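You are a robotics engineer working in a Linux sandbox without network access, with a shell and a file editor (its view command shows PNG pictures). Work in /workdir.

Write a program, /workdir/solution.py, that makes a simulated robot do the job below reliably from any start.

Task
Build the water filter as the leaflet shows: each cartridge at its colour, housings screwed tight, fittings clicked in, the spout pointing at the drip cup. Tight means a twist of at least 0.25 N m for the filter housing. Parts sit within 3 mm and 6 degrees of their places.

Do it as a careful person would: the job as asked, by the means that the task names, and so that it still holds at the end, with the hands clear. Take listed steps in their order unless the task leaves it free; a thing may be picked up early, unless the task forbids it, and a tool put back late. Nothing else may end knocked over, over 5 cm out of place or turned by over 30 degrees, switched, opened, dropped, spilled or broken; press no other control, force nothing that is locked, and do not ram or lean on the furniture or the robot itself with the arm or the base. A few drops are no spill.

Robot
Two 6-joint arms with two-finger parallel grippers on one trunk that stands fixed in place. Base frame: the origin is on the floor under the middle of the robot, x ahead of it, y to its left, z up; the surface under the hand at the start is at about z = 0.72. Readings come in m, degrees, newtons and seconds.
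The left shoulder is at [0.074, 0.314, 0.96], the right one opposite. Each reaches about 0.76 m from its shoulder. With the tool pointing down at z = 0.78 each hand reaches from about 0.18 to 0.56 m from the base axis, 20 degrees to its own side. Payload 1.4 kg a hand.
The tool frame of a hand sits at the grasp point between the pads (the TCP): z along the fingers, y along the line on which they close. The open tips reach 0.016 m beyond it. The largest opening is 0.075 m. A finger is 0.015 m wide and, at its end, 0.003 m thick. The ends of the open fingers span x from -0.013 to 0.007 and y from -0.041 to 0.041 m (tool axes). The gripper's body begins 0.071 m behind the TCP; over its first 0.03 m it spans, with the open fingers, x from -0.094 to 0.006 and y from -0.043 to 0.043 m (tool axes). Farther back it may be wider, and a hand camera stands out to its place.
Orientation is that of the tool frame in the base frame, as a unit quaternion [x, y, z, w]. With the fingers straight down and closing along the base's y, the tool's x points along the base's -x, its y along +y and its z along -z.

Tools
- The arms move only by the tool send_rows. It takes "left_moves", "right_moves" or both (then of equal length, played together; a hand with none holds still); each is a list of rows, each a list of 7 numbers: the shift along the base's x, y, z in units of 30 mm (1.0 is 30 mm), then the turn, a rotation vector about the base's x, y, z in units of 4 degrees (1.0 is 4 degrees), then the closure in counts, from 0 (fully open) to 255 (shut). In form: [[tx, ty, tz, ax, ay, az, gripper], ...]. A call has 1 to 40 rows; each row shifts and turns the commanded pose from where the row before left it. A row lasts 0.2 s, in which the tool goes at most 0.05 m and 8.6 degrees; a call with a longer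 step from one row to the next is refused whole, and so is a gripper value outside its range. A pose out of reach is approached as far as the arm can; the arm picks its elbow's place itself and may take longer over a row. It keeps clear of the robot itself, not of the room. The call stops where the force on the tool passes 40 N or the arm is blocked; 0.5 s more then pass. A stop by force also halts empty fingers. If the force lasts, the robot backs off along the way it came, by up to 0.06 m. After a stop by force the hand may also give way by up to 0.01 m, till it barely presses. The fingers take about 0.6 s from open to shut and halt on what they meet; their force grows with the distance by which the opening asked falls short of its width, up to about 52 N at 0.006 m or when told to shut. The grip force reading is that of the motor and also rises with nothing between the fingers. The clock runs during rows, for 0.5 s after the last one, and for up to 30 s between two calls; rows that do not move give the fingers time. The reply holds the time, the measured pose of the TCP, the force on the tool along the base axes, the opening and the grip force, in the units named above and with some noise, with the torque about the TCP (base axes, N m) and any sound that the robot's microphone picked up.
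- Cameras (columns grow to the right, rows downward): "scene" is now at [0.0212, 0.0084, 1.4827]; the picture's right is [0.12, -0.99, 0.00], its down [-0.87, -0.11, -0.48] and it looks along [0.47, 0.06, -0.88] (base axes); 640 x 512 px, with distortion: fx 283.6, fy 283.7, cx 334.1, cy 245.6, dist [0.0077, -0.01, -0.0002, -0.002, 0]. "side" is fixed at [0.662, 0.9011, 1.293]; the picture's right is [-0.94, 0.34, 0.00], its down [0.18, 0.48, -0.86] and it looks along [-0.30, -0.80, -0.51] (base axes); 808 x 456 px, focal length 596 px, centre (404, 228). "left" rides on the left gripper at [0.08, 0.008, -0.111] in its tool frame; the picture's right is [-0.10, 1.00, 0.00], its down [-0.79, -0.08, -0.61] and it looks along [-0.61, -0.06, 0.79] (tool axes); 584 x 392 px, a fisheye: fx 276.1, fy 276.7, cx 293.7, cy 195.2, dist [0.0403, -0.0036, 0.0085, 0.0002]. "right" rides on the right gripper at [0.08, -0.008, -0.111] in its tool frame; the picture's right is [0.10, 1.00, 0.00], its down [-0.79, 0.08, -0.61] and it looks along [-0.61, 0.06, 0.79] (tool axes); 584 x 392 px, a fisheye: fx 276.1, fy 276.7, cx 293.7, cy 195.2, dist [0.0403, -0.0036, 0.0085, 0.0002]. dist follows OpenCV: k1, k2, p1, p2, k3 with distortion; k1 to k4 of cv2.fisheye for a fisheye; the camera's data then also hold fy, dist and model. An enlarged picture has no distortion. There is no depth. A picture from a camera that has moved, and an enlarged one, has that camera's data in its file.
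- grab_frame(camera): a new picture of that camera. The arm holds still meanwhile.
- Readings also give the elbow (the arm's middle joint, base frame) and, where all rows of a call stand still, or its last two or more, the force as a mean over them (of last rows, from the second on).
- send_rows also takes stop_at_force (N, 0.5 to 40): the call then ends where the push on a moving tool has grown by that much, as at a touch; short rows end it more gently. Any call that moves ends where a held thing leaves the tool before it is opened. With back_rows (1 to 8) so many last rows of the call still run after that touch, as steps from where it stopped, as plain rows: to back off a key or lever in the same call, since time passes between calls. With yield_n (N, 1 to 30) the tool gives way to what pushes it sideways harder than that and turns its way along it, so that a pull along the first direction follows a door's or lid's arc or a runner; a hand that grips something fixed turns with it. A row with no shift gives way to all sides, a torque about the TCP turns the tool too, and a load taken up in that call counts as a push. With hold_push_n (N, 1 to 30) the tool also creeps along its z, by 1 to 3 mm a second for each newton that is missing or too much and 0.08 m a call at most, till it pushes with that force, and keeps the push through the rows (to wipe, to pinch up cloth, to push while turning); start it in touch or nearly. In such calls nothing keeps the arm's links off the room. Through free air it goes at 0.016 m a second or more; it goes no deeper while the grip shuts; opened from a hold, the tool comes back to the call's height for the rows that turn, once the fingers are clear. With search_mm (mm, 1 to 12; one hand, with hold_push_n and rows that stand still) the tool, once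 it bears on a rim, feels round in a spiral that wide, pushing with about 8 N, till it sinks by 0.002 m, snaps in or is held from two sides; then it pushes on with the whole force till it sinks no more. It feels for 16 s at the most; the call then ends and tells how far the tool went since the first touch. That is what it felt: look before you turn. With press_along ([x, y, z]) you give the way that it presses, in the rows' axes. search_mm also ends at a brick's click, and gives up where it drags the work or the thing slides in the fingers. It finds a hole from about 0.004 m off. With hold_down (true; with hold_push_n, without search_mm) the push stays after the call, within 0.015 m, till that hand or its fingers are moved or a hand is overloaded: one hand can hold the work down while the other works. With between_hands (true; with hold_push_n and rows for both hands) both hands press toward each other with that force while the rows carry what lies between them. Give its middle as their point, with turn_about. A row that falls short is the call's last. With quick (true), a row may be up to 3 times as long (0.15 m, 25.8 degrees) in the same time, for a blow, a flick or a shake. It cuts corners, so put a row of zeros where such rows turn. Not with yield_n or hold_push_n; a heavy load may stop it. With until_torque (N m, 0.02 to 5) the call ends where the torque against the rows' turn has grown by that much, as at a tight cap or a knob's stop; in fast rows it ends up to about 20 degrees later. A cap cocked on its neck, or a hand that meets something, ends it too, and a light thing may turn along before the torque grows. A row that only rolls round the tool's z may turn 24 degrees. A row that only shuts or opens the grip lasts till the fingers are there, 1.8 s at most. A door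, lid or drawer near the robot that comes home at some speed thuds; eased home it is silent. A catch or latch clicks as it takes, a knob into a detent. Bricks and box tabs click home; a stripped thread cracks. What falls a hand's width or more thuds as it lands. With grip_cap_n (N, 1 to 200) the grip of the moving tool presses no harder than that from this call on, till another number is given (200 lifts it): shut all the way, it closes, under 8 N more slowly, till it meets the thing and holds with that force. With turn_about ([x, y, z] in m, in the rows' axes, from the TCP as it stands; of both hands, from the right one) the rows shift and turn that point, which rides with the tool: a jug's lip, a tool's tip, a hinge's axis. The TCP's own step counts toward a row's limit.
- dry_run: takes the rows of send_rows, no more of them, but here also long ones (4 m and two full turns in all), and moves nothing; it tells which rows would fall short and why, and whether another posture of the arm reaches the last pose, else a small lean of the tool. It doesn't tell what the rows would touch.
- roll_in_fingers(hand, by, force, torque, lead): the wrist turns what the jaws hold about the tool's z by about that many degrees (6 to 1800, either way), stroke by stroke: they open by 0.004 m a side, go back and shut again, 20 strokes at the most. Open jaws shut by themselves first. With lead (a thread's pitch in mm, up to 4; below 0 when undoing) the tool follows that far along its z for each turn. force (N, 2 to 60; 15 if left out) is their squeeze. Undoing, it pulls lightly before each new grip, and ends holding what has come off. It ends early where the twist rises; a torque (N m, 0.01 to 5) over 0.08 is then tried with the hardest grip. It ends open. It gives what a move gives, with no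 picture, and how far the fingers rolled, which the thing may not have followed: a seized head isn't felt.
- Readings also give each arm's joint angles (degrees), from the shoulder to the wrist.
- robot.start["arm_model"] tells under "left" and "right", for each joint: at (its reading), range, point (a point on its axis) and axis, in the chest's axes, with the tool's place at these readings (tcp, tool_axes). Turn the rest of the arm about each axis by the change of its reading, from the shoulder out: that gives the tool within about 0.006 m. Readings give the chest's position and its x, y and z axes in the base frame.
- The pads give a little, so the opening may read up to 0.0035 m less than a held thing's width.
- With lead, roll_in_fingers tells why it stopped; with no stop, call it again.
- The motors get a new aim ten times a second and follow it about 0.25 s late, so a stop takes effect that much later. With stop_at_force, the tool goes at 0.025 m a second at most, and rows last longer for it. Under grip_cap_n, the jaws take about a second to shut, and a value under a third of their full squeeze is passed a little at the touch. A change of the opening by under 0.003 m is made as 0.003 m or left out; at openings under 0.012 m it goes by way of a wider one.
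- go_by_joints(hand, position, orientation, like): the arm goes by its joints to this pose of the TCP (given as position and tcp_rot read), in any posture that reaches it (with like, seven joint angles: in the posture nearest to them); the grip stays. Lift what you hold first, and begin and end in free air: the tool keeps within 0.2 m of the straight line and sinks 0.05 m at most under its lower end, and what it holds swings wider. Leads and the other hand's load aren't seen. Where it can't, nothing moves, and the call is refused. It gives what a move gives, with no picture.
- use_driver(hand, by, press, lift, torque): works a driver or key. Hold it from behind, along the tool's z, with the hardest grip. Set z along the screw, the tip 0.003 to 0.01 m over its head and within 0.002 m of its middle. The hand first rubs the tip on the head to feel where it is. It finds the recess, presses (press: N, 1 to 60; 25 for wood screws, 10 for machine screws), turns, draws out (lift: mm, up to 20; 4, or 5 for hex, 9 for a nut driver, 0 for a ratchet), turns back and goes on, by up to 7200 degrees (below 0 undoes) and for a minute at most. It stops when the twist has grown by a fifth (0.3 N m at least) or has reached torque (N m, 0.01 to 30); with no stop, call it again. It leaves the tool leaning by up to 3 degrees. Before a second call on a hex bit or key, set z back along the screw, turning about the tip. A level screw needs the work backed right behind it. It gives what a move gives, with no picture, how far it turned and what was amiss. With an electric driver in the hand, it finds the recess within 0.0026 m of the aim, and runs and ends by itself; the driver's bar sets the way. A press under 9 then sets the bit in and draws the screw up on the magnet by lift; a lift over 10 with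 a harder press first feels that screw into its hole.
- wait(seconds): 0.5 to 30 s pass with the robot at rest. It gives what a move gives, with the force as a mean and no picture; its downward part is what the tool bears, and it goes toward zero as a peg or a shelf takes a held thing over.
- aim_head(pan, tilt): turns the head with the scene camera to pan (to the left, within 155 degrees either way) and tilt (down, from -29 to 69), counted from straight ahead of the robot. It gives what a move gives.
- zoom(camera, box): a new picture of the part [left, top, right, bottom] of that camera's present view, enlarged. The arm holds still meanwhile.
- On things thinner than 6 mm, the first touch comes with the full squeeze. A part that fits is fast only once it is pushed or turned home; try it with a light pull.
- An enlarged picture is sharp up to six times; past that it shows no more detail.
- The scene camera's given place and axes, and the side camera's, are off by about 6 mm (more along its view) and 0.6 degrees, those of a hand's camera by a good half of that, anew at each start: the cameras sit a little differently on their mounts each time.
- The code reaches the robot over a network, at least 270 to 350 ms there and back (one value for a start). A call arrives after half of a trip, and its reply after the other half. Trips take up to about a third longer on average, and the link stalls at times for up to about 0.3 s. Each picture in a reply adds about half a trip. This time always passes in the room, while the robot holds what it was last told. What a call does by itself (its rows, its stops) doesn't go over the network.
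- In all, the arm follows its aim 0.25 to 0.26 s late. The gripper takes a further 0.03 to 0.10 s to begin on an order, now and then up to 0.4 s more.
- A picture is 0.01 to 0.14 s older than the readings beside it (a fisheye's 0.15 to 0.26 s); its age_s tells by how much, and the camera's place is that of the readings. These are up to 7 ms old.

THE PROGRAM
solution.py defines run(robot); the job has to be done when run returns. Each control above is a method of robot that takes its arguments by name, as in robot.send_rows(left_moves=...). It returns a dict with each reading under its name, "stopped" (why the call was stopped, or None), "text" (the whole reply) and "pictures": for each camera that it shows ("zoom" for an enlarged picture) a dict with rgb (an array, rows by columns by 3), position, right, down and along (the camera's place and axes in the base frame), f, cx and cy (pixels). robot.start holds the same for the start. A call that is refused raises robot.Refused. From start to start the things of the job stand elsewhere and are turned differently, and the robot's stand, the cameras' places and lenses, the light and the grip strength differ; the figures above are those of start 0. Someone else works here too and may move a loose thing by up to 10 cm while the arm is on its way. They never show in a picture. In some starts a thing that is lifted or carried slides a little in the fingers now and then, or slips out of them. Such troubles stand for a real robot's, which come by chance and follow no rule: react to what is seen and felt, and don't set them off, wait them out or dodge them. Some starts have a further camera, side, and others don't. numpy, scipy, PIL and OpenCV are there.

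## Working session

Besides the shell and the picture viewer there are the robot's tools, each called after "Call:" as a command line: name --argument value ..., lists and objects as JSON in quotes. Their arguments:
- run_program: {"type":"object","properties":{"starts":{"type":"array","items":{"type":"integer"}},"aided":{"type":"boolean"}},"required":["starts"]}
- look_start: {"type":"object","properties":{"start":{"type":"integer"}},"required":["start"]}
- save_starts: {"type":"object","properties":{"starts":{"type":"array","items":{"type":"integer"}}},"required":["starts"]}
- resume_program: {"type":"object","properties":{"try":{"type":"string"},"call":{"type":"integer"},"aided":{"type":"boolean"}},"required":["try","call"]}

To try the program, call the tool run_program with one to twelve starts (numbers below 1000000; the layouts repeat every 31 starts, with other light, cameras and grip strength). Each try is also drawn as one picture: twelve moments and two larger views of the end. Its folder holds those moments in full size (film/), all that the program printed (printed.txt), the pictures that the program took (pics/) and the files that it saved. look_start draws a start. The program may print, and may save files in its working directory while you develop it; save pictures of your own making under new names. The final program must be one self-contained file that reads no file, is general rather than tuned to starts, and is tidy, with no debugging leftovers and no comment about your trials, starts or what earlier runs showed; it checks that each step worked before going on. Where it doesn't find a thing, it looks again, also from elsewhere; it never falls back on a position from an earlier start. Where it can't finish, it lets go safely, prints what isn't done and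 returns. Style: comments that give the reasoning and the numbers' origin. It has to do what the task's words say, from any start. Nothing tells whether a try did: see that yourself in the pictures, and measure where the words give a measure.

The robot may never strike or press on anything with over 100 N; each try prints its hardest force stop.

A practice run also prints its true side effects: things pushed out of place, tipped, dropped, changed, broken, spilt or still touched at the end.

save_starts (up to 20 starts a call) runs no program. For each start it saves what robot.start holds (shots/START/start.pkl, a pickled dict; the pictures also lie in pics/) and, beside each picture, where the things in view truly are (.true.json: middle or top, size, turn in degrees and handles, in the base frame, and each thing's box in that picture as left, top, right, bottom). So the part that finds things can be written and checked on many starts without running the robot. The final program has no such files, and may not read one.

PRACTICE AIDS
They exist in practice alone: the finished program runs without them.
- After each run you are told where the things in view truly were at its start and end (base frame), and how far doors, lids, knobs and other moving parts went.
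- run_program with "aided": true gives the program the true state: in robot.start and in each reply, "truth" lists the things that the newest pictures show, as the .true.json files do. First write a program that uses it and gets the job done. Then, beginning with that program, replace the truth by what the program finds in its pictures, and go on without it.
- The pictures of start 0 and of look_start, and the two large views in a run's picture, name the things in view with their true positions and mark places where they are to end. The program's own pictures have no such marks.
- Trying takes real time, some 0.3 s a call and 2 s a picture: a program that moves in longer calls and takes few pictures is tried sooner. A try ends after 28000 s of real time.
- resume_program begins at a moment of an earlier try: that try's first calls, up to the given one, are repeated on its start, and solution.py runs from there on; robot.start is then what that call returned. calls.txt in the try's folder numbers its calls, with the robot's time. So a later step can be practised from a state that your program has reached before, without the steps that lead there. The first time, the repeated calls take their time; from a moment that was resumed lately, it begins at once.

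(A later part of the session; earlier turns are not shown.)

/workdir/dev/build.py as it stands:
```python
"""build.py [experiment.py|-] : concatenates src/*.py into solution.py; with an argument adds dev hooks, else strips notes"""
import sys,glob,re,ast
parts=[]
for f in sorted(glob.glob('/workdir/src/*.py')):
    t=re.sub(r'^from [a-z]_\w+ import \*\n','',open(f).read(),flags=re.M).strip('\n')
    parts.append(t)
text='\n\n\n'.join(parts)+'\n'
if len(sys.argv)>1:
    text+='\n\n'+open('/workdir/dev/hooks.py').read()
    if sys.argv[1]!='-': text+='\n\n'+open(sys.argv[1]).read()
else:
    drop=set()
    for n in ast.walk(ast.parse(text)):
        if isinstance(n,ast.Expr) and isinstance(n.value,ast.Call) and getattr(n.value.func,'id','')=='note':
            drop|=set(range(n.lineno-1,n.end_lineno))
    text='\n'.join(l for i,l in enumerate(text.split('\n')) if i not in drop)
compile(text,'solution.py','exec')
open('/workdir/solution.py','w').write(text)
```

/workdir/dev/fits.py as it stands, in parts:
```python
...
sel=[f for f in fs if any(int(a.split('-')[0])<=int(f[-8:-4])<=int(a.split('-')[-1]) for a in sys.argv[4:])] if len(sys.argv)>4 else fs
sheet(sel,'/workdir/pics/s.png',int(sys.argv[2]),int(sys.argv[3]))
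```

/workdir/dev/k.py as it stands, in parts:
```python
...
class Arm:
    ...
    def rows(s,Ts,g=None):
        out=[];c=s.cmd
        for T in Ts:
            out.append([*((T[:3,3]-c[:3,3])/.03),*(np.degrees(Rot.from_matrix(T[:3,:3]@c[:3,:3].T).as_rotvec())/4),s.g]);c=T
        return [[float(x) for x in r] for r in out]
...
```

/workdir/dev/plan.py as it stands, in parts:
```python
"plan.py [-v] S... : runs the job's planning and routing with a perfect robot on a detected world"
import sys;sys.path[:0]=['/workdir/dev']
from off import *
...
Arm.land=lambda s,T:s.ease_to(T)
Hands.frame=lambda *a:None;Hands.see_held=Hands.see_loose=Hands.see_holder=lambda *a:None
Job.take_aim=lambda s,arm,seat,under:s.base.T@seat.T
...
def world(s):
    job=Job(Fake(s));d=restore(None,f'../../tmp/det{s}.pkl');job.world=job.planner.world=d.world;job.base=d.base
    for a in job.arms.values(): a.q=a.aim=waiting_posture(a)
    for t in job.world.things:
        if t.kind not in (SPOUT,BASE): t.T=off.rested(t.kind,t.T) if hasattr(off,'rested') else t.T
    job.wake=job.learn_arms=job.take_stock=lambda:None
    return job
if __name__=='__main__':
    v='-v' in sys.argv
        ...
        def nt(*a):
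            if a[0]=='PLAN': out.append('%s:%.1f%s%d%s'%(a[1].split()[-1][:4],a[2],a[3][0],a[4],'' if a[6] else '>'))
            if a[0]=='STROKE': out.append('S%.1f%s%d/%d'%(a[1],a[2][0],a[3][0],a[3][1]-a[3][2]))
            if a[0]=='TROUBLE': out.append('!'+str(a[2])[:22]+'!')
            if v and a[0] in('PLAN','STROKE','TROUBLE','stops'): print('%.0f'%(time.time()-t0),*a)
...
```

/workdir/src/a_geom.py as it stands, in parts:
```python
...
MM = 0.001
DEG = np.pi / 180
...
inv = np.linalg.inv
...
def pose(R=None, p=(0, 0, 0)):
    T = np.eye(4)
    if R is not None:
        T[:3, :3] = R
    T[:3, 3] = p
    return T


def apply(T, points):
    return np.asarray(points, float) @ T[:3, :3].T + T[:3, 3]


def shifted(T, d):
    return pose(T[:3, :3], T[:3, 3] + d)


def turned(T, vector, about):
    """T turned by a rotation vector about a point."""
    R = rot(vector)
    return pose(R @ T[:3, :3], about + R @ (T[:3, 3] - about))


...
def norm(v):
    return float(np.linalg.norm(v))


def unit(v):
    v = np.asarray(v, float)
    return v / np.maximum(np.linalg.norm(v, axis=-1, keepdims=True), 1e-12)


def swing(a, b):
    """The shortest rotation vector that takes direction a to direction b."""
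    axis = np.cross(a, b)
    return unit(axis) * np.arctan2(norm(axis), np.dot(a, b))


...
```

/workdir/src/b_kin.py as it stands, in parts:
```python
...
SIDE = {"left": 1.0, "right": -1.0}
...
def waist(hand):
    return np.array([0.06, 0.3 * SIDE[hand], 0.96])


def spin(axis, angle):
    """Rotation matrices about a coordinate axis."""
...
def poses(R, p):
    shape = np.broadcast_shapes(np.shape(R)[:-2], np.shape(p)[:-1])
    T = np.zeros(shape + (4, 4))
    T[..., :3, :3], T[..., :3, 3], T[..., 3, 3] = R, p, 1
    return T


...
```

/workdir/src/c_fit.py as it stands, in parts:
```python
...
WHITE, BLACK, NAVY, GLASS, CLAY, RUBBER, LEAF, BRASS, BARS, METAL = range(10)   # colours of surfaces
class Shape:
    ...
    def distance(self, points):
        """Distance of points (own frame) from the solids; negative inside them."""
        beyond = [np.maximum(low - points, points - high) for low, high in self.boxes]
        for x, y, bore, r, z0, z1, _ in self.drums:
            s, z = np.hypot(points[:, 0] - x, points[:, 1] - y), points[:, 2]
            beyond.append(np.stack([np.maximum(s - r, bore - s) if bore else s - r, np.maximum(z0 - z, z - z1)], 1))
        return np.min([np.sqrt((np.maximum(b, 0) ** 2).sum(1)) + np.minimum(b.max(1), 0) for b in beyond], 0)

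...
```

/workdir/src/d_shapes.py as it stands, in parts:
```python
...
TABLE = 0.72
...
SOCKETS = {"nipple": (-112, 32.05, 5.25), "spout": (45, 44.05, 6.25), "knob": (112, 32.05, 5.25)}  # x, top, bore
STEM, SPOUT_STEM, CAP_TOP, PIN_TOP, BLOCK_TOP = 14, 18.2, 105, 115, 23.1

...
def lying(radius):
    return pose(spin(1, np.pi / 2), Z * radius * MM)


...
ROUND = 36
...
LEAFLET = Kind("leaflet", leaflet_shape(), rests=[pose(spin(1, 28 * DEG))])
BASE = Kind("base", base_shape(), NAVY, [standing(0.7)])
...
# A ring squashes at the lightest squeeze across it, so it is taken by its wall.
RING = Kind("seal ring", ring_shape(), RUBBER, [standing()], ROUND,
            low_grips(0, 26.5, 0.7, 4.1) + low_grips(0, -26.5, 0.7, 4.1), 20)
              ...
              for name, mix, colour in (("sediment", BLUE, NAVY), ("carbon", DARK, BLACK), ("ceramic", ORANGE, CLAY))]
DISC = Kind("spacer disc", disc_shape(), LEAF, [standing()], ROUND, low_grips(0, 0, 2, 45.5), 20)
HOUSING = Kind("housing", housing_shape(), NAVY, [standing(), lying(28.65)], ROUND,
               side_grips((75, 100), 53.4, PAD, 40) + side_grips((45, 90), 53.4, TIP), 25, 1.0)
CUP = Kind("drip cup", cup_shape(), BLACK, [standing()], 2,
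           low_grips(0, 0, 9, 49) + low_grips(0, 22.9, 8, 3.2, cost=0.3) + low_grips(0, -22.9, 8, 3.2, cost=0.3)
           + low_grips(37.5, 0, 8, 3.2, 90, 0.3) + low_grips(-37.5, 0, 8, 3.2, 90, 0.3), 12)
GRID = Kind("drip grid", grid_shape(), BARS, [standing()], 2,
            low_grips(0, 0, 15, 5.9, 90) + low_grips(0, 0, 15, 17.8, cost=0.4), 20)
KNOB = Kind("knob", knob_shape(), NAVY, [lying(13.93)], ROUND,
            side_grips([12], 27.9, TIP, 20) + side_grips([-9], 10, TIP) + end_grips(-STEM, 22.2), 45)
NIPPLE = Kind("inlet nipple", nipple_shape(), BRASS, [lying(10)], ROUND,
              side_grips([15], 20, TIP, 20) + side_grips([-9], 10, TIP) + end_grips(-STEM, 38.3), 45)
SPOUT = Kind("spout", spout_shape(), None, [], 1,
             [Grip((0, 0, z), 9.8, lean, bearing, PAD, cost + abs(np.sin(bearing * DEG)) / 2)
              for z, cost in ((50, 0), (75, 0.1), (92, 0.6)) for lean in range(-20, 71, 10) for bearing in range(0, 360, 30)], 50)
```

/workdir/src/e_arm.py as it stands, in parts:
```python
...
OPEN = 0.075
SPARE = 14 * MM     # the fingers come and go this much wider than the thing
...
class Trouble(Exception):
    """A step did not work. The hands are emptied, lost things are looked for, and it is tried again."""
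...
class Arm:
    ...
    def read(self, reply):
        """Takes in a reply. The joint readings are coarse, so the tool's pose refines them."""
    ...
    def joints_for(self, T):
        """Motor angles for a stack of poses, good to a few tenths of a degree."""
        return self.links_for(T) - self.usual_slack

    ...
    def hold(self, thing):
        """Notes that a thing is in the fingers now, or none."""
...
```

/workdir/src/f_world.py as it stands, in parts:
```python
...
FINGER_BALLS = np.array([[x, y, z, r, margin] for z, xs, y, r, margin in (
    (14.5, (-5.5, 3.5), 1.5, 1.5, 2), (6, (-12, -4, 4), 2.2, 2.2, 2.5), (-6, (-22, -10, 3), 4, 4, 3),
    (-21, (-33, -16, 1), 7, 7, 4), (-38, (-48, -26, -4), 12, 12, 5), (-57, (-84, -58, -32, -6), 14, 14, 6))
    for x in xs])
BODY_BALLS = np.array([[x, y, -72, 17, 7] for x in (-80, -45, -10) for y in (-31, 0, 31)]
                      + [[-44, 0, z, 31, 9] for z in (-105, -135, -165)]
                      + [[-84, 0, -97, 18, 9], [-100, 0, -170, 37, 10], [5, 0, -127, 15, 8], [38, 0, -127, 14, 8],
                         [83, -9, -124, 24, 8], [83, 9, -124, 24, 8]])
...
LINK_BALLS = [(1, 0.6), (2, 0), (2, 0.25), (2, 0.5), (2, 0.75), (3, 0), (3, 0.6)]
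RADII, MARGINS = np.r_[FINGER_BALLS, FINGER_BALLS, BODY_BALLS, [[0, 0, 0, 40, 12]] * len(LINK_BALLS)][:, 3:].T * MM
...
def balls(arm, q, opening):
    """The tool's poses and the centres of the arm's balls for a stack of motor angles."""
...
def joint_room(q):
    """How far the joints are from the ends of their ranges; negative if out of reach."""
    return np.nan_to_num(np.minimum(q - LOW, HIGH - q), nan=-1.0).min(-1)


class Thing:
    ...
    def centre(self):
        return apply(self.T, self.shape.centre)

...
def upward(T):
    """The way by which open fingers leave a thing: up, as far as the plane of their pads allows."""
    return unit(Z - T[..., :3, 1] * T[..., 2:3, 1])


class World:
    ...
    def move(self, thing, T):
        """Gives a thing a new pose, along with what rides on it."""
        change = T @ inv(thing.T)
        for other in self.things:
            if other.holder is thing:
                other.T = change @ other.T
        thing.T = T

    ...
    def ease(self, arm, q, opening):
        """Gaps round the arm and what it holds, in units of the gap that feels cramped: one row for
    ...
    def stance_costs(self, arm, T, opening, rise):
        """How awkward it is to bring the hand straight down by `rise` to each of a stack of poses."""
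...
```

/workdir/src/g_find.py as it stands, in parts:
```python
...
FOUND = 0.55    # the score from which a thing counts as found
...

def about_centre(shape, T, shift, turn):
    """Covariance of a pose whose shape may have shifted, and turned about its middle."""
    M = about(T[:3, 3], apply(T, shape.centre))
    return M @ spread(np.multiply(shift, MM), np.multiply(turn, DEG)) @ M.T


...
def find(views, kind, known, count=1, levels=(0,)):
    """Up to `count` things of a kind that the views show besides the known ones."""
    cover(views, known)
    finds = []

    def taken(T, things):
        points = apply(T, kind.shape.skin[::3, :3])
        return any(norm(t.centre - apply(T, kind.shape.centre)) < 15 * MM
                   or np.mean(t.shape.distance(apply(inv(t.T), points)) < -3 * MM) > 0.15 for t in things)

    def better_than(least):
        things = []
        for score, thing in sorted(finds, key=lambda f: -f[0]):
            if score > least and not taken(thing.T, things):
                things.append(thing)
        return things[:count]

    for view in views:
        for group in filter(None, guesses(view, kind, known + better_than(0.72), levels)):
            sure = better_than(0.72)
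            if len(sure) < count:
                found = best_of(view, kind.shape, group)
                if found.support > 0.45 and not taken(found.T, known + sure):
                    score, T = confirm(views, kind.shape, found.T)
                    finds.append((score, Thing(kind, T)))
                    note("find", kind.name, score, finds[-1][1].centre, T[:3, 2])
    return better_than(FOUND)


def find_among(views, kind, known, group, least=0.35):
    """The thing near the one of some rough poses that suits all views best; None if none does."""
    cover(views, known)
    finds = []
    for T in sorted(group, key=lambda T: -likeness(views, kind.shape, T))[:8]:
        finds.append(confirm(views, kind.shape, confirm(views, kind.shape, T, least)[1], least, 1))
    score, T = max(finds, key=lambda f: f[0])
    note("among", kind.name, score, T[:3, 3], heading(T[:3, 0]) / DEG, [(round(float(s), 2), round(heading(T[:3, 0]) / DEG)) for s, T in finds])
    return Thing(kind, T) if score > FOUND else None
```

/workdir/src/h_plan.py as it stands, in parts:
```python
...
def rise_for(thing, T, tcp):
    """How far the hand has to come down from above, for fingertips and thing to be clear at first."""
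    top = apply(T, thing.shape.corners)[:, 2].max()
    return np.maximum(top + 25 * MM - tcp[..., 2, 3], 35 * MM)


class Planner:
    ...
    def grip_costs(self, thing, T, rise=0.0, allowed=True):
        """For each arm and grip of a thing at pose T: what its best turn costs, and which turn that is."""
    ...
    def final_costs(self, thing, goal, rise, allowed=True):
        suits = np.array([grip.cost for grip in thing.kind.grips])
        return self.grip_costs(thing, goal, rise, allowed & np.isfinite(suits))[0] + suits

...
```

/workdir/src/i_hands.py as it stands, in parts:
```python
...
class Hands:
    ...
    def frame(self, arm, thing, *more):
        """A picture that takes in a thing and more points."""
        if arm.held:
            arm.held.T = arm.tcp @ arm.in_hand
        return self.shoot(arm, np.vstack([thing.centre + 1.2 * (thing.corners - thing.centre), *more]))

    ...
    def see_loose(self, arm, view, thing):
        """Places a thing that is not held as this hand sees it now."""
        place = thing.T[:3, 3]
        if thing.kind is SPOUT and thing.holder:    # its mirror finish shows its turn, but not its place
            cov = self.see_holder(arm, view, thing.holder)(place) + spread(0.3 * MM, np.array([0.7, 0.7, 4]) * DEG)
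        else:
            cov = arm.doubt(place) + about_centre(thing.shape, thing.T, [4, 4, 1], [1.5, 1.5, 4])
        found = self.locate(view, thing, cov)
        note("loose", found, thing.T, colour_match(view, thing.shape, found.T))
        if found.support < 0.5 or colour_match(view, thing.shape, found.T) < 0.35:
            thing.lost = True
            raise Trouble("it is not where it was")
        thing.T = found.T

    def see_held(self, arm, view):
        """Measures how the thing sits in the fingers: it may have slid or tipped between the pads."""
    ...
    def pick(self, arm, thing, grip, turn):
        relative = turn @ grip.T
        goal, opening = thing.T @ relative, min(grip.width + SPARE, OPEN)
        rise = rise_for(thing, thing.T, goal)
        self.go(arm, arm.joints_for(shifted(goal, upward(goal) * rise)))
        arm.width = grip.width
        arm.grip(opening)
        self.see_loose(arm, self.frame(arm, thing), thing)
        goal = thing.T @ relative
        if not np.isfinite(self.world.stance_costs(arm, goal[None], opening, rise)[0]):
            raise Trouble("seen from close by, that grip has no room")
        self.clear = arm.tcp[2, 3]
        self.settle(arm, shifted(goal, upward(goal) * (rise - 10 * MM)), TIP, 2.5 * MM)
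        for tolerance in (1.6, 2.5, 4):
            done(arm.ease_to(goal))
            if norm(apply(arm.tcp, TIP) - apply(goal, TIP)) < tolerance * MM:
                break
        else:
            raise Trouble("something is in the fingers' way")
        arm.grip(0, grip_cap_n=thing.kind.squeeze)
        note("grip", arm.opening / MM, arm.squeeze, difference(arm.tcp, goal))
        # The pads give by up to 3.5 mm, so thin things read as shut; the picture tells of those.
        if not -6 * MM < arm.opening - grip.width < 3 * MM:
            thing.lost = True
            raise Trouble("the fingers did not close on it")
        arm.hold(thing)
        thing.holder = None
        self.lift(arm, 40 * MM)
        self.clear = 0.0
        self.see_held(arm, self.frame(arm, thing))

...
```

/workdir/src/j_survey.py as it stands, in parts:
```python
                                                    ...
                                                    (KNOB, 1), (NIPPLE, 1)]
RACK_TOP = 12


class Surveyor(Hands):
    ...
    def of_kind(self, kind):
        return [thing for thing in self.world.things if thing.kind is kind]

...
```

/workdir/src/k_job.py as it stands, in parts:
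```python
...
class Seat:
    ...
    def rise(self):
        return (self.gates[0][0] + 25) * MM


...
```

```bash
cd /workdir; (timeout 560 python3 dev/plan.py 1 2 3 9 11 > /tmp/a.txt 2>&1 & timeout 560 python3 dev/plan.py 12 13 15 16 19 23 > /tmp/b.txt 2>&1; wait); cat /tmp/a.txt /tmp/b.txt
```

```text
1 cpu 29 rows 3136 ring:1.8r13 ring:2.7l2 ring:2.2r13 cart:1.3l28 cart:1.1l30 cart:1.2r31 disc:1.0r6 disc:1.1r5 disc:1.0r4 hous:0.7l32 S1.1r40/150 hous:0.8l31 S1.1l29/150 hous:0.5l51> hous:0.7l32 S1.0l10/210 cup:1.0r14 grid:1.2l6 nipp:4.0r37> !no free way! nipp:0.9r37> nipp:1.7r12 knob:0.8r37> knob:0.9r12 spou:1.1r312
2 cpu 6 rows 987 ring:1.5r4 ring:1.5l13 ring:1.6r13 cart:1.2l29 cart:1.1l30 cart:1.1r30 disc:1.0r6 !no grip serves where i! !no grip serves where i! !no grip serves where i! !no grip serves where i! !no grip serves where i! !no grip serves where i! !no grip serves where i! !no grip serves where i! !no grip serves where i! STOPPED
3 cpu 8 rows 1210 ring:1.6l4 ring:1.5r4 ring:1.7r4 cart:1.3l28 cart:1.1r30 cart:1.1r30 disc:1.7r0> disc:0.8r6 disc:1.6r5 !no grip serves where i! !no grip serves where i! !no grip serves where i! !no grip serves where i! !no grip serves where i! !no grip serves where i! !no grip serves where i! !no grip serves where i! !no grip serves where i! STOPPED
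9 cpu 5 rows 950 ring:1.5r13 ring:1.6l13 ring:1.7l13 cart:1.1r31 cart:1.1r30 cart:1.1l30 disc:1.3r6 !no grip serves where i! !no grip serves where i! !no grip serves where i! !no grip serves where i! !no grip serves where i! !no grip serves where i! !no grip serves where i! !no grip serves where i! !no grip serves where i! STOPPED
11 cpu 21 rows 3147 ring:1.6r4 ring:1.7l13 ring:1.7r4 cart:1.5l28 cart:1.1l30 cart:1.1r30 disc:1.0r6 disc:1.0r5 disc:1.1r5 hous:0.5l56> hous:0.7l32 S1.2r40/140 hous:0.5l56> hous:0.7l32 S1.4l40/110 hous:0.5l52> hous:0.7l32 S1.2l29/140 cup:0.8l23 grid:0.8l6 nipp:0.9r15> nipp:1.0r12 knob:3.1r12 spou:1.7r156
12 cpu 6 rows 1118 ring:1.4r4 ring:1.6l13 ring:1.6r4 cart:1.3l30 cart:1.1r30 cart:1.1r30 disc:1.1r5 disc:1.2l6 !no grip serves where i! !no grip serves where i! !no grip serves where i! !no grip serves where i! !no grip serves where i! !no grip serves where i! !no grip serves where i! !no grip serves where i! !no grip serves where i! STOPPED
13 cpu 7 rows 1110 ring:1.7r13 ring:1.6l4 ring:2.3r12 cart:1.1l30 cart:1.1r30 cart:1.1r30 disc:1.2r5 disc:2.3r0 !no grip serves where i! !no grip serves where i! !no grip serves where i! !no grip serves where i! !no grip serves where i! !no grip serves where i! !no grip serves where i! !no grip serves where i! !no grip serves where i! STOPPED
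15 cpu 23 rows 3087 ring:1.6l13 ring:1.6r4 ring:1.8l13 cart:1.2l29 cart:1.1l30 cart:1.1r31 disc:2.0r7 disc:1.3r6 disc:1.5r5 hous:0.8l31 S1.3r40/119 hous:0.9l14 S1.3l29/120 hous:0.9l71> hous:0.7l32 S1.2l29/140 cup:0.8r14 grid:2.5l10 nipp:1.2l1> nipp:1.0l12 knob:0.7r37> knob:0.9r12 spou:1.1r180
16 cpu 6 rows 1082 ring:1.8l13 ring:1.5r4 ring:1.8r4 cart:1.1l30 cart:1.1l30 cart:1.3l28 disc:1.1r6 disc:1.1r5 !no grip serves where i! !no grip serves where i! !no grip serves where i! !no grip serves where i! !no grip serves where i! !no grip serves where i! !no grip serves where i! !no grip serves where i! !no grip serves where i! STOPPED
19 cpu 14 rows 2351 ring:1.5l13 ring:1.5r4 ring:1.6l13 cart:1.2l29 cart:2.9l27 cart:1.1r31 disc:1.5r6 disc:1.2r5 disc:1.7r0 hous:0.8l31 S1.2r40/140 hous:0.7l32 S1.2l29/140 hous:0.5l52> hous:0.7l32 S1.1l29/150 cup:1.3l19 grid:2.7l9 !no grip serves where i! !no grip serves where i! !no grip serves where i! !no grip serves where i! !no grip serves where i! !no grip serves where i! !no grip serves where i! !no grip serves where i! !no grip serves where i! STOPPED
23 cpu 15 rows 2388 ring:1.8r4 ring:1.6r4 ring:2.2l13 cart:1.8l28 cart:1.1r30 cart:1.1r31 disc:1.0r6 disc:1.2r5 disc:1.3r4 hous:0.8l31 S1.1r40/150 hous:0.9l14 S1.2l29/140 hous:0.5l38> hous:0.7l32 S1.1l10/190 cup:1.2r11 grid:2.0l7 !no grip serves where i! !no grip serves where i! !no grip serves where i! !no grip serves where i! !no grip serves where i! !no grip serves where i! !no grip serves where i! !no grip serves where i! !no grip serves where i! STOPPED
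```

```bash
cd /workdir; cat > dev/top.py <<'E'
import sys;sys.path[:0]=['/workdir/dev']
from plan import *
COL={'base':(200,200,200),'seal ring':(0,0,255),'spacer disc':(0,200,0),'housing':(255,160,100),'knob':(255,0,0),'inlet nipple':(0,220,255),'block':(40,90,160),'rack':(40,90,160),'spout':(255,0,255),'drip cup':(30,30,30),'drip grid':(120,120,120)}
def top(job,title,k=.62):
    im=np.full((int(720*k),int(1120*k),3),245,np.uint8);px=lambda p:np.stack([(.54-p[:,1])*1000*k,(.82-p[:,0])*1000*k],1).round().astype(np.int32)
    for t in job.world.screens+job.world.room[1:]:
        c=t.corners
        if t.kind is LEAFLET: c=apply(t.T,[[0,-.211,0],[0,.211,0],[.06,.211,0],[.06,-.211,0],[0,-.211,.3],[0,.211,.3]])
        cv2.polylines(im,[cv2.convexHull(px(np.clip(c,-1,1)))],True,(150,150,150),1)
    for t in sorted(job.world.things,key=lambda t:t.centre[2]):
        pts=apply(t.T,np.vstack([t.shape.rows[:,:3],t.shape.skin[:,:3]]))
        if t.kind in(SPOUT,RING):
            for u in px(pts): cv2.circle(im,tuple(u.tolist()),1,COL[t.kind.name],-1)
        else: cv2.fillConvexPoly(im,cv2.convexHull(px(pts)),COL.get(t.kind.name,(90,60,60)))
        if t.kind is HOUSING: cv2.fillConvexPoly(im,cv2.convexHull(px(apply(t.T,t.shape.skin[t.shape.skin[:,6]==NAVY,:3]))),(160,40,0))
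    for h in SIDE: cv2.circle(im,tuple(px(waist(h)[None]+[.05,0,0])[0].tolist()),5,(0,0,0),1)
    cv2.putText(im,title,(5,20),0,.7,(0,0,0),2);return im
if __name__=='__main__':
    ims=[top(world(int(s)),s) for s in sys.argv[1:]]
    while len(ims)%3: ims.append(ims[0]*0)
    cv2.imwrite('/workdir/pics/s.png',np.vstack([np.hstack(ims[i:i+3]) for i in range(0,len(ims),3)]))
E
python3 dev/top.py 2 3 9 12 13 16 19 23 1
```

```text
(no output)
```

View /workdir/pics/s.png

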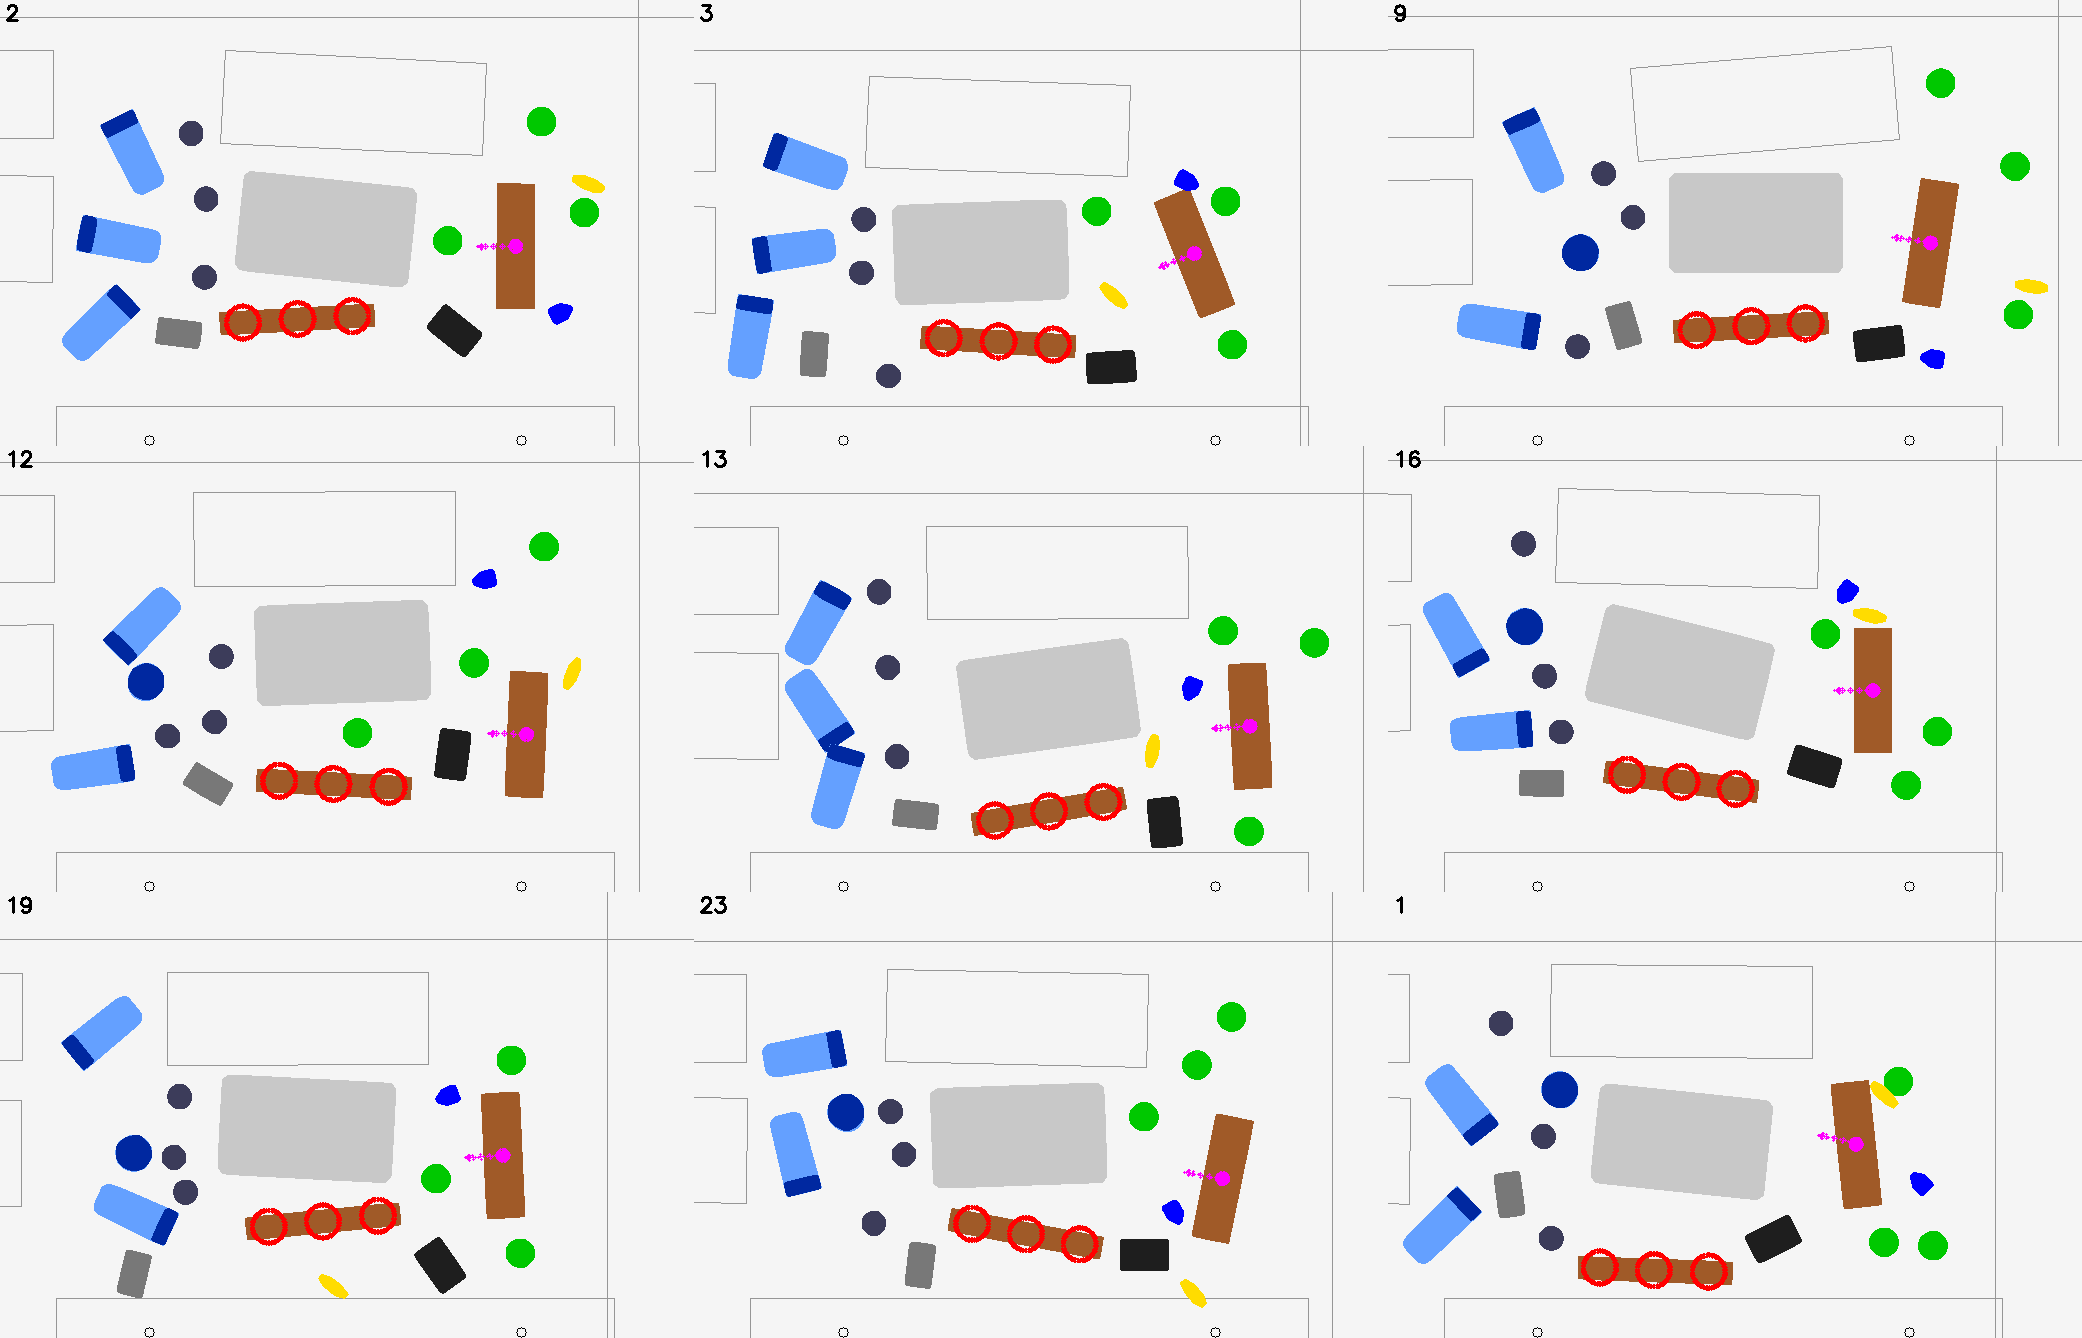

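```bash
cd /workdir; cat > dev/why.py <<'E'
import sys;sys.path[:0]=['/workdir/dev']
from plan import *
NAMES=['f%d'%z for z in FINGER_BALLS[:,2]]*2+['b%d,%d'%(x,z) for x,y,z in BODY_BALLS[:,:3]]+['L%d+%.1f'%l for l in LINK_BALLS]
def why(job,thing,n=4,T=None,rise0=0):
    W=job.world;res=[];kind=thing.kind;T0=thing.T
    if T is not None: thing.T=T
    for arm in job.arms.values():
        for gi,g in enumerate(kind.grips):
            if T is not None and not np.isfinite(g.cost): continue
            tcp=thing.T@kind.turns@g.T;rise=np.maximum(rise_for(thing,thing.T,tcp),rise0)
            q=np.stack([arm.joints_for(poses(tcp[:,:3,:3],tcp[:,:3,3]+upward(tcp)*s*rise[:,None])) for s in (0,.5,1)])
            room=joint_room(q).min(0)
            for k in np.flatnonzero((room>-4*DEG)&(np.abs(tcp[:,2,1])<.66)):
                gap=W.ease(arm,q[:,k],min(g.width+SPARE,OPEN))*MARGINS;sc=(gap-np.where(MARGINS<3.5*MM,0,.3*MARGINS))/MM
                l,b=np.unravel_index(np.argmin(sc),sc.shape);res.append((min(sc.min(),room[k]/DEG-1.5),arm,gi,k,q[l,k],b,l,gap[l,b]/MM,room[k]/DEG,tcp[k],g))
    res.sort(key=lambda r:-r[0]);print(kind.name,thing.centre.round(3),'axis',thing.T[:3,2],len(res))
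    for sc,arm,gi,k,q,b,l,gap,room,tcp,g in res[:n]:
        c=balls(arm,q[None],min(g.width+SPARE,OPEN))[1][0,b];ob=min(W.things+W.screens+W.room,key=lambda t:t.shape.distance(apply(inv(t.T),c[None]))[0])
        print('   %s g%d ball %s lvl%d gap %.1f %s room %.0f'%(arm.hand[0],gi,NAMES[b],l,gap,ob.kind.name+(str(W.room.index(ob)) if ob in W.room else ''),room),'z',tcp[:3,2],'q',(q/DEG).round())
    thing.T=T0
if __name__=='__main__':
  for s in sys.argv[1:]:
    job=world(int(s));off.note=lambda *a:None;print('start',s)
    for step in job.steps:
        kinds={seat.kind for seat in step}
        for t in job.world.things:
            if t.kind in kinds:
                c=job.planner.grip_costs(t,t.T)[0].min()
                if c>2.5: print('%.1f'%c,end=' ');why(job,t,2)
        for seat in step:
            t=[t for t in job.of_kind(seat.kind) if t not in [x.thing for x in job.seats]][0];t.T=job.base.T@seat.T;seat.thing=t
            c=job.planner.final_costs(t,t.T,seat.rise+.005).min()
            if c>2.5: print('SEAT %.1f'%c,end=' ');why(job,t,2,t.T,seat.rise+.005)
E
python3 dev/why.py 0 1 2 3 9 11 12 13 15 16 19 23
```

```text
start 0
start 1
start 2
inf spacer disc [ 0.43 -0.18  0.72] axis [ 0.03 -0.01  1.  ] 244
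   r g0 ball f14 lvl0 gap -0.0 obstacle0 room 8 z [-0.36  0.07 -0.93] q [ 12.  74. -41.  76.   8.  20.]
   r g1 ball f-38 lvl2 gap 1.1 spout room 25 z [-0.2   0.04 -0.98] q [ 13.  57. -20.  63.   5.  23.]
inf spacer disc [ 0.62 -0.33  0.72] axis [ 0.03 -0.01  1.  ] 62
   r g5 ball f14 lvl0 gap -0.1 obstacle0 room 33 z [ 0.47 -0.08 -0.88] q [ -3.  63. -24.  22.  -3.   6.]
   r g6 ball f14 lvl0 gap -0.1 obstacle0 room 51 z [ 0.61 -0.11 -0.78] q [-2. 57. -7.  1. -5.  6.]
inf inlet nipple [ 0.52 -0.41  0.73] axis [0.34 0.94 0.01] 156
   r g13 ball f14 lvl0 gap -0.1 obstacle0 room 19 z [-0.12 -0.32 -0.94] q [ -1.  72. -38.  62. -19. -70.]
   r g31 ball f14 lvl0 gap -0.3 obstacle0 room 25 z [-0.12 -0.32 -0.94] q [ -4.  69. -33.  59. -19. -73.]
start 3
inf spacer disc [ 0.48 -0.11  0.72] axis [ 0.02 -0.01  1.  ] 235
   r g5 ball f14 lvl0 gap -0.3 obstacle0 room 58 z [ 0.41 -0.24 -0.88] q [ 30.  49.   3.  22. -24.  56.]
   l g5 ball f14 lvl0 gap -0.3 obstacle0 room 20 z [ 0.41 -0.24 -0.88] q [-45.  70. -37.  29.   7. -14.]
start 9
inf spacer disc [ 0.69 -0.35  0.72] axis [ 0.03 -0.01  1.  ] 28
   r g6 ball f14 lvl0 gap -1.0 obstacle0 room 16 z [ 0.58 -0.21 -0.79] q [ -3.  74. -42.  21. -11.  14.]
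   r g6 ball f14 lvl0 gap -1.0 obstacle0 room 19 z [ 0.61 -0.1  -0.79] q [ -4.  72. -39.  18.  -4.   5.]
inf spacer disc [ 0.55 -0.47  0.72] axis [ 0.02 -0.01  1.  ] 131
   r g6 ball f14 lvl0 gap -0.0 obstacle0 room 65 z [ 0.48 -0.4  -0.78] q [-16.  50.   7.  -4. -15.  19.]
   r g6 ball f14 lvl0 gap -0.1 obstacle0 room 60 z [ 0.4  -0.48 -0.78] q [-14.  52.   3.   2. -22.  29.]
3.1 inlet nipple [ 0.36 -0.5   0.73] axis [0.14 0.99 0.02] 271
   r g12 ball f14 lvl0 gap 0.5 obstacle0 room 22 z [-0.07 -0.48 -0.87] q [-13.  42.  32.  13. -29. -96.]
   r g11 ball f14 lvl0 gap 0.4 obstacle0 room 24 z [-0.08 -0.55 -0.83] q [-11.  44.  32.  11. -34. -94.]
start 11
start 12
inf spacer disc [ 0.66 -0.34  0.72] axis [ 0.03 -0.01  1.  ] 40
   r g5 ball f14 lvl0 gap -0.5 obstacle0 room 6 z [ 0.44 -0.16 -0.88] q [ -2.  76. -50.  37.  -8.  16.]
   r g6 ball f14 lvl0 gap -0.5 obstacle0 room 34 z [ 0.58 -0.21 -0.79] q [ -1.  65. -24.  12. -11.  15.]
start 13
inf spacer disc [ 0.5  -0.46  0.72] axis [ 0.01 -0.02  1.  ] 183
   r g0 ball f14 lvl0 gap -0.5 obstacle0 room 9 z [ 0.05 -0.32 -0.95] q [  -8.   53.    1.   29.  -18. -109.]
   r g0 ball f14 lvl0 gap -0.6 obstacle0 room 20 z [-0.01 -0.33 -0.94] q [ -8.  57.  -7.  37. -19. -98.]
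start 15
start 16
inf spacer disc [ 0.36 -0.34  0.72] axis [ 0.03 -0.01  1.  ] 207
   r g0 ball f14 lvl0 gap -0.4 obstacle0 room 25 z [-0.35  0.12 -0.93] q [-11.  56.  -3.  58.   3.   8.]
   r g0 ball f14 lvl0 gap -0.5 obstacle0 room 25 z [-0.36  0.07 -0.93] q [-9. 57. -4. 58.  1.  1.]
start 19
inf inlet nipple [0.18 0.   0.73] axis [-0.61 -0.8  -0.01] 314
   r g19 ball f14 lvl0 gap -0.2 obstacle0 room 20 z [-0.2  -0.27 -0.94] q [ 64.  62. -17.  64.   4.  10.]
   l g19 ball f14 lvl0 gap -0.2 obstacle0 room 19 z [-0.2  -0.27 -0.94] q [-46.  33.  44.   9. -19. -99.]
start 23
inf inlet nipple [ 0.17 -0.27  0.73] axis [0.75 0.66 0.01] 396
   r g11 ball f-21 lvl2 gap 0.1 obstacle1 room 41 z [-0.43 -0.37 -0.82] q [30. 37. 40. 47. -6. -9.]
   l g11 ball f-21 lvl2 gap 0.1 obstacle1 room 8 z [-0.43 -0.37 -0.82] q [ -65.   71.  -38.   45.  -33. -110.]
```

```bash
cd /workdir; python3 - <<'E'
t=open('src/g_find.py').read()
t=t.replace('''def about_centre(''','''def rested(kind, T):
    """A pose set square on the table or the rack, unless it is too far from that to be a reading's error."""
    for rest in kind.rests:
        axis, centre = T[:3, 2], apply(T, kind.shape.centre)
        square = unit(axis * [1, 1, 0]) * norm(rest[:2, 2]) + Z * rest[2, 2]
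        if axis @ square > np.cos(6 * DEG):
            level = turned(T, swing(axis, square), centre)
            for height in TABLE + rest[2, 3] + np.array([0, RACK_TOP]) * MM:
                if abs(height - level[2, 3]) < 5.5 * MM:
                    return shifted(level, Z * (height - level[2, 3]))
    return T


def about_centre(''')
t=t.replace("finds.append((score, Thing(kind, T)))","finds.append((score, Thing(kind, rested(kind, T))))")
t=t.replace("return Thing(kind, T) if score > FOUND else None","return Thing(kind, rested(kind, T)) if score > FOUND else None")
open('src/g_find.py','w').write(t)
t=open('src/j_survey.py').read()
t=t.replace("RACK_TOP = 12\n","")
open('src/j_survey.py','w').write(t)
t=open('src/d_shapes.py').read()
t=t.replace("STEM, SPOUT_STEM, CAP_TOP, PIN_TOP, BLOCK_TOP = 14, 18.2, 105, 115, 23.1","STEM, SPOUT_STEM, CAP_TOP, PIN_TOP, BLOCK_TOP, RACK_TOP = 14, 18.2, 105, 115, 23.1, 12")
t=t.replace("[lying(13.93)], ROUND","[lying(13.93), pose(spin(1, np.pi), Z * 22.2 * MM)], ROUND")
open('src/d_shapes.py','w').write(t)
t=open('src/i_hands.py').read()
t=t.replace('''        """Places a thing that is not held as this hand sees it now."""''','''        """Places a thing that is not held as this hand sees it now. Returns how much too high it looks."""''')
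t=t.replace('''            raise Trouble("it is not where it was")
        thing.T = found.T
''','''            raise Trouble("it is not where it was")
        thing.T = rested(thing.kind, found.T)
        return apply(found.T, thing.shape.centre) - thing.centre
''')
t=t.replace('''        self.see_loose(arm, self.frame(arm, thing), thing)
        goal = thing.T @ relative
        if not np.isfinite(self.world.stance_costs(arm, goal[None], opening, rise)[0]):
            raise Trouble("seen from close by, that grip has no room")
''','''        offset = self.see_loose(arm, self.frame(arm, thing), thing)
        if not np.isfinite(self.world.stance_costs(arm, (thing.T @ relative)[None], opening, rise)[0]):
            raise Trouble("seen from close by, that grip has no room")
        goal = shifted(thing.T @ relative, offset)
''')
t=t.replace('''        arm.hold(thing)
        thing.holder = None
''','''        thing.T, thing.holder = shifted(thing.T, offset), None
        arm.hold(thing)
''')
open('src/i_hands.py','w').write(t)
t=open('dev/plan.py').read()
t=t.replace("Hands.see_held=Hands.see_loose=Hands.see_holder=lambda *a:None","Hands.see_held=Hands.see_holder=lambda *a:None;Hands.see_loose=lambda *a:np.zeros(3)")
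t=t.replace("if t.kind not in (SPOUT,BASE): t.T=off.rested(t.kind,t.T) if hasattr(off,'rested') else t.T","if t.kind not in (SPOUT,BASE): job.world.move(t,rested(t.kind,t.T))")
t=t.replace("'!'+str(a[2])[:22]+'!')","'!'+str(a[2])[:22]+'!') if out[-1][0]!='!' else 0")
open('dev/plan.py','w').write(t)
E
python3 dev/build.py -; python3 dev/why.py 0 1 2 3 9 11 12 13 15 16 19 23; (timeout 560 python3 dev/plan.py 1 2 3 9 11 > /tmp/a.txt 2>&1 & timeout 560 python3 dev/plan.py 12 13 15 16 19 23 > /tmp/b.txt 2>&1; wait); cat /tmp/a.txt /tmp/b.txt | sed -E 's/(ring|cart):[01]\S+ //g'
```

```text
start 0
start 1
start 2
start 3
start 9
start 11
start 12
start 13
start 15
start 16
start 19
start 23
3.3 inlet nipple [ 0.17 -0.27  0.73] axis [0.75 0.66 0.  ] 396
   r g12 ball f14 lvl0 gap 0.3 obstacle0 room 42 z [-0.48 -0.21 -0.85] q [ 24.  41.  41.  39.   0. -19.]
   r g13 ball f-38 lvl1 gap 1.4 obstacle1 room 35 z [-0.37 -0.1  -0.93] q [ 21.  28.  50.  34.   2. -22.]
1 cpu 23 rows 3043 ring:2.1l4 disc:0.8r6 disc:1.0r5 disc:1.0r3 hous:0.7l32 S1.1r40/150 hous:0.8l31 S1.1l29/150 hous:0.5l51> hous:0.7l32 S1.0l10/210 cup:0.9r14 grid:1.2l6 nipp:1.2r4> nipp:2.2r12 knob:0.8r37> knob:0.9r12 spou:1.1r312
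2 cpu 19 rows 2974 disc:0.7r6 disc:0.7r5 disc:1.5r3 hous:0.7l32 S1.1r40/150 hous:0.9l14 S1.3l29/120 hous:0.5l57> hous:0.7l32 S1.2l29/140 cup:0.8l23 grid:2.5l13 nipp:0.9r36> nipp:1.0r12 knob:2.5r12 spou:1.2r168
3 cpu 27 rows 3213 disc:0.7r6 disc:0.7r5 disc:0.8r5 hous:0.8l14 S1.2r40/140 hous:1.3l14 S1.1l10/190 hous:0.5l38> hous:0.7l32 S0.9l10/210 cup:0.5l14> cup:0.8l22 grid:0.9l6 nipp:0.6l36> nipp:1.0l12 knob:0.7r36> knob:1.0r12 spou:1.5r168
9 cpu 26 rows 3023 disc:0.8r5 disc:0.9r6 disc:1.2r6 hous:0.8r31 S0.9r10/210 hous:1.2l33 S1.1r29/150 hous:0.5l57> hous:0.7l32 S1.1l29/150 cup:0.8r22 grid:4.5r12 knob:0.7r16> knob:0.9l12 nipp:3.7r11 spou:2.6r240
11 cpu 19 rows 3079 disc:0.7r6 disc:0.7r5 disc:0.7r5 hous:0.5l56> hous:0.7l32 S1.2r40/140 hous:0.5l56> hous:0.7l32 S1.4l40/110 hous:0.5l52> hous:0.7l32 S1.2l29/140 cup:0.8l23 grid:0.8l6 nipp:0.6r15> nipp:1.0r12 knob:2.8r12 spou:1.7r156
12 cpu 26 rows 3086 disc:0.7l5 disc:0.7r5 disc:0.7r6 hous:0.6l33 S1.1r40/150 hous:0.8l31 S1.2r29/139 hous:1.0l14 S1.1l29/150 cup:0.5r12> cup:1.0r24 grid:1.0l9> grid:2.7r9 knob:1.3r37> knob:0.9l12 nipp:0.7r2> nipp:1.2r12 !no grip serves! STOPPED
13 cpu 25 rows 3341 disc:0.7r6 disc:0.7r5 disc:1.8r0 hous:0.5l51> hous:0.8l32 S1.1r10/200 hous:0.5l38> hous:0.7l32 S1.2r29/150 hous:0.5l39> hous:0.7l32 S1.1l10/190 cup:1.3r10 grid:1.5l0 nipp:0.6r36> nipp:1.2r12 knob:0.5r15> knob:1.2r12 spou:1.4r168
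15 cpu 20 rows 3040 disc:1.2l5 disc:0.7r6 disc:0.7r6 hous:0.8l31 S1.3r40/119 hous:0.9l14 S1.3l29/120 hous:0.8l52> hous:0.7l32 S1.2l29/140 cup:0.8r14 grid:2.5l10 nipp:0.7l1> nipp:1.0l12 knob:0.7r36> knob:0.9r12 spou:1.1r180
16 cpu 27 rows 3001 disc:0.8r6 disc:0.7r5 disc:0.7r0 hous:0.7l32 S1.1r40/150 hous:0.8l31 S1.0l10/210 hous:0.5l52> hous:0.7l32 S1.0l10/210 cup:0.8r24 grid:2.6l10 knob:0.5r37> knob:1.8l12 nipp:1.4r20> nipp:2.0r12 !no grip serves! STOPPED
19 cpu 20 rows 3051 cart:2.7l27 disc:0.7l6 disc:0.7r5 disc:1.0r4 hous:0.8l31 S1.2r40/140 hous:0.7l32 S1.2l29/140 hous:0.5l52> hous:0.7l32 S1.1l29/150 cup:1.2l19 grid:2.7l10 nipp:1.2l19> nipp:1.0l12 knob:0.5r14> knob:1.3r12 spou:1.2r168
23 cpu 22 rows 2948 disc:0.7r6 disc:0.7r5 disc:0.7r6 hous:0.8l31 S1.1r40/150 hous:0.9l14 S1.2l29/140 hous:0.5l38> hous:0.7l32 S1.1l10/190 cup:1.1r11 grid:1.7l7 nipp:3.8r12 knob:0.7r36> knob:0.9r12 spou:1.1r168
```

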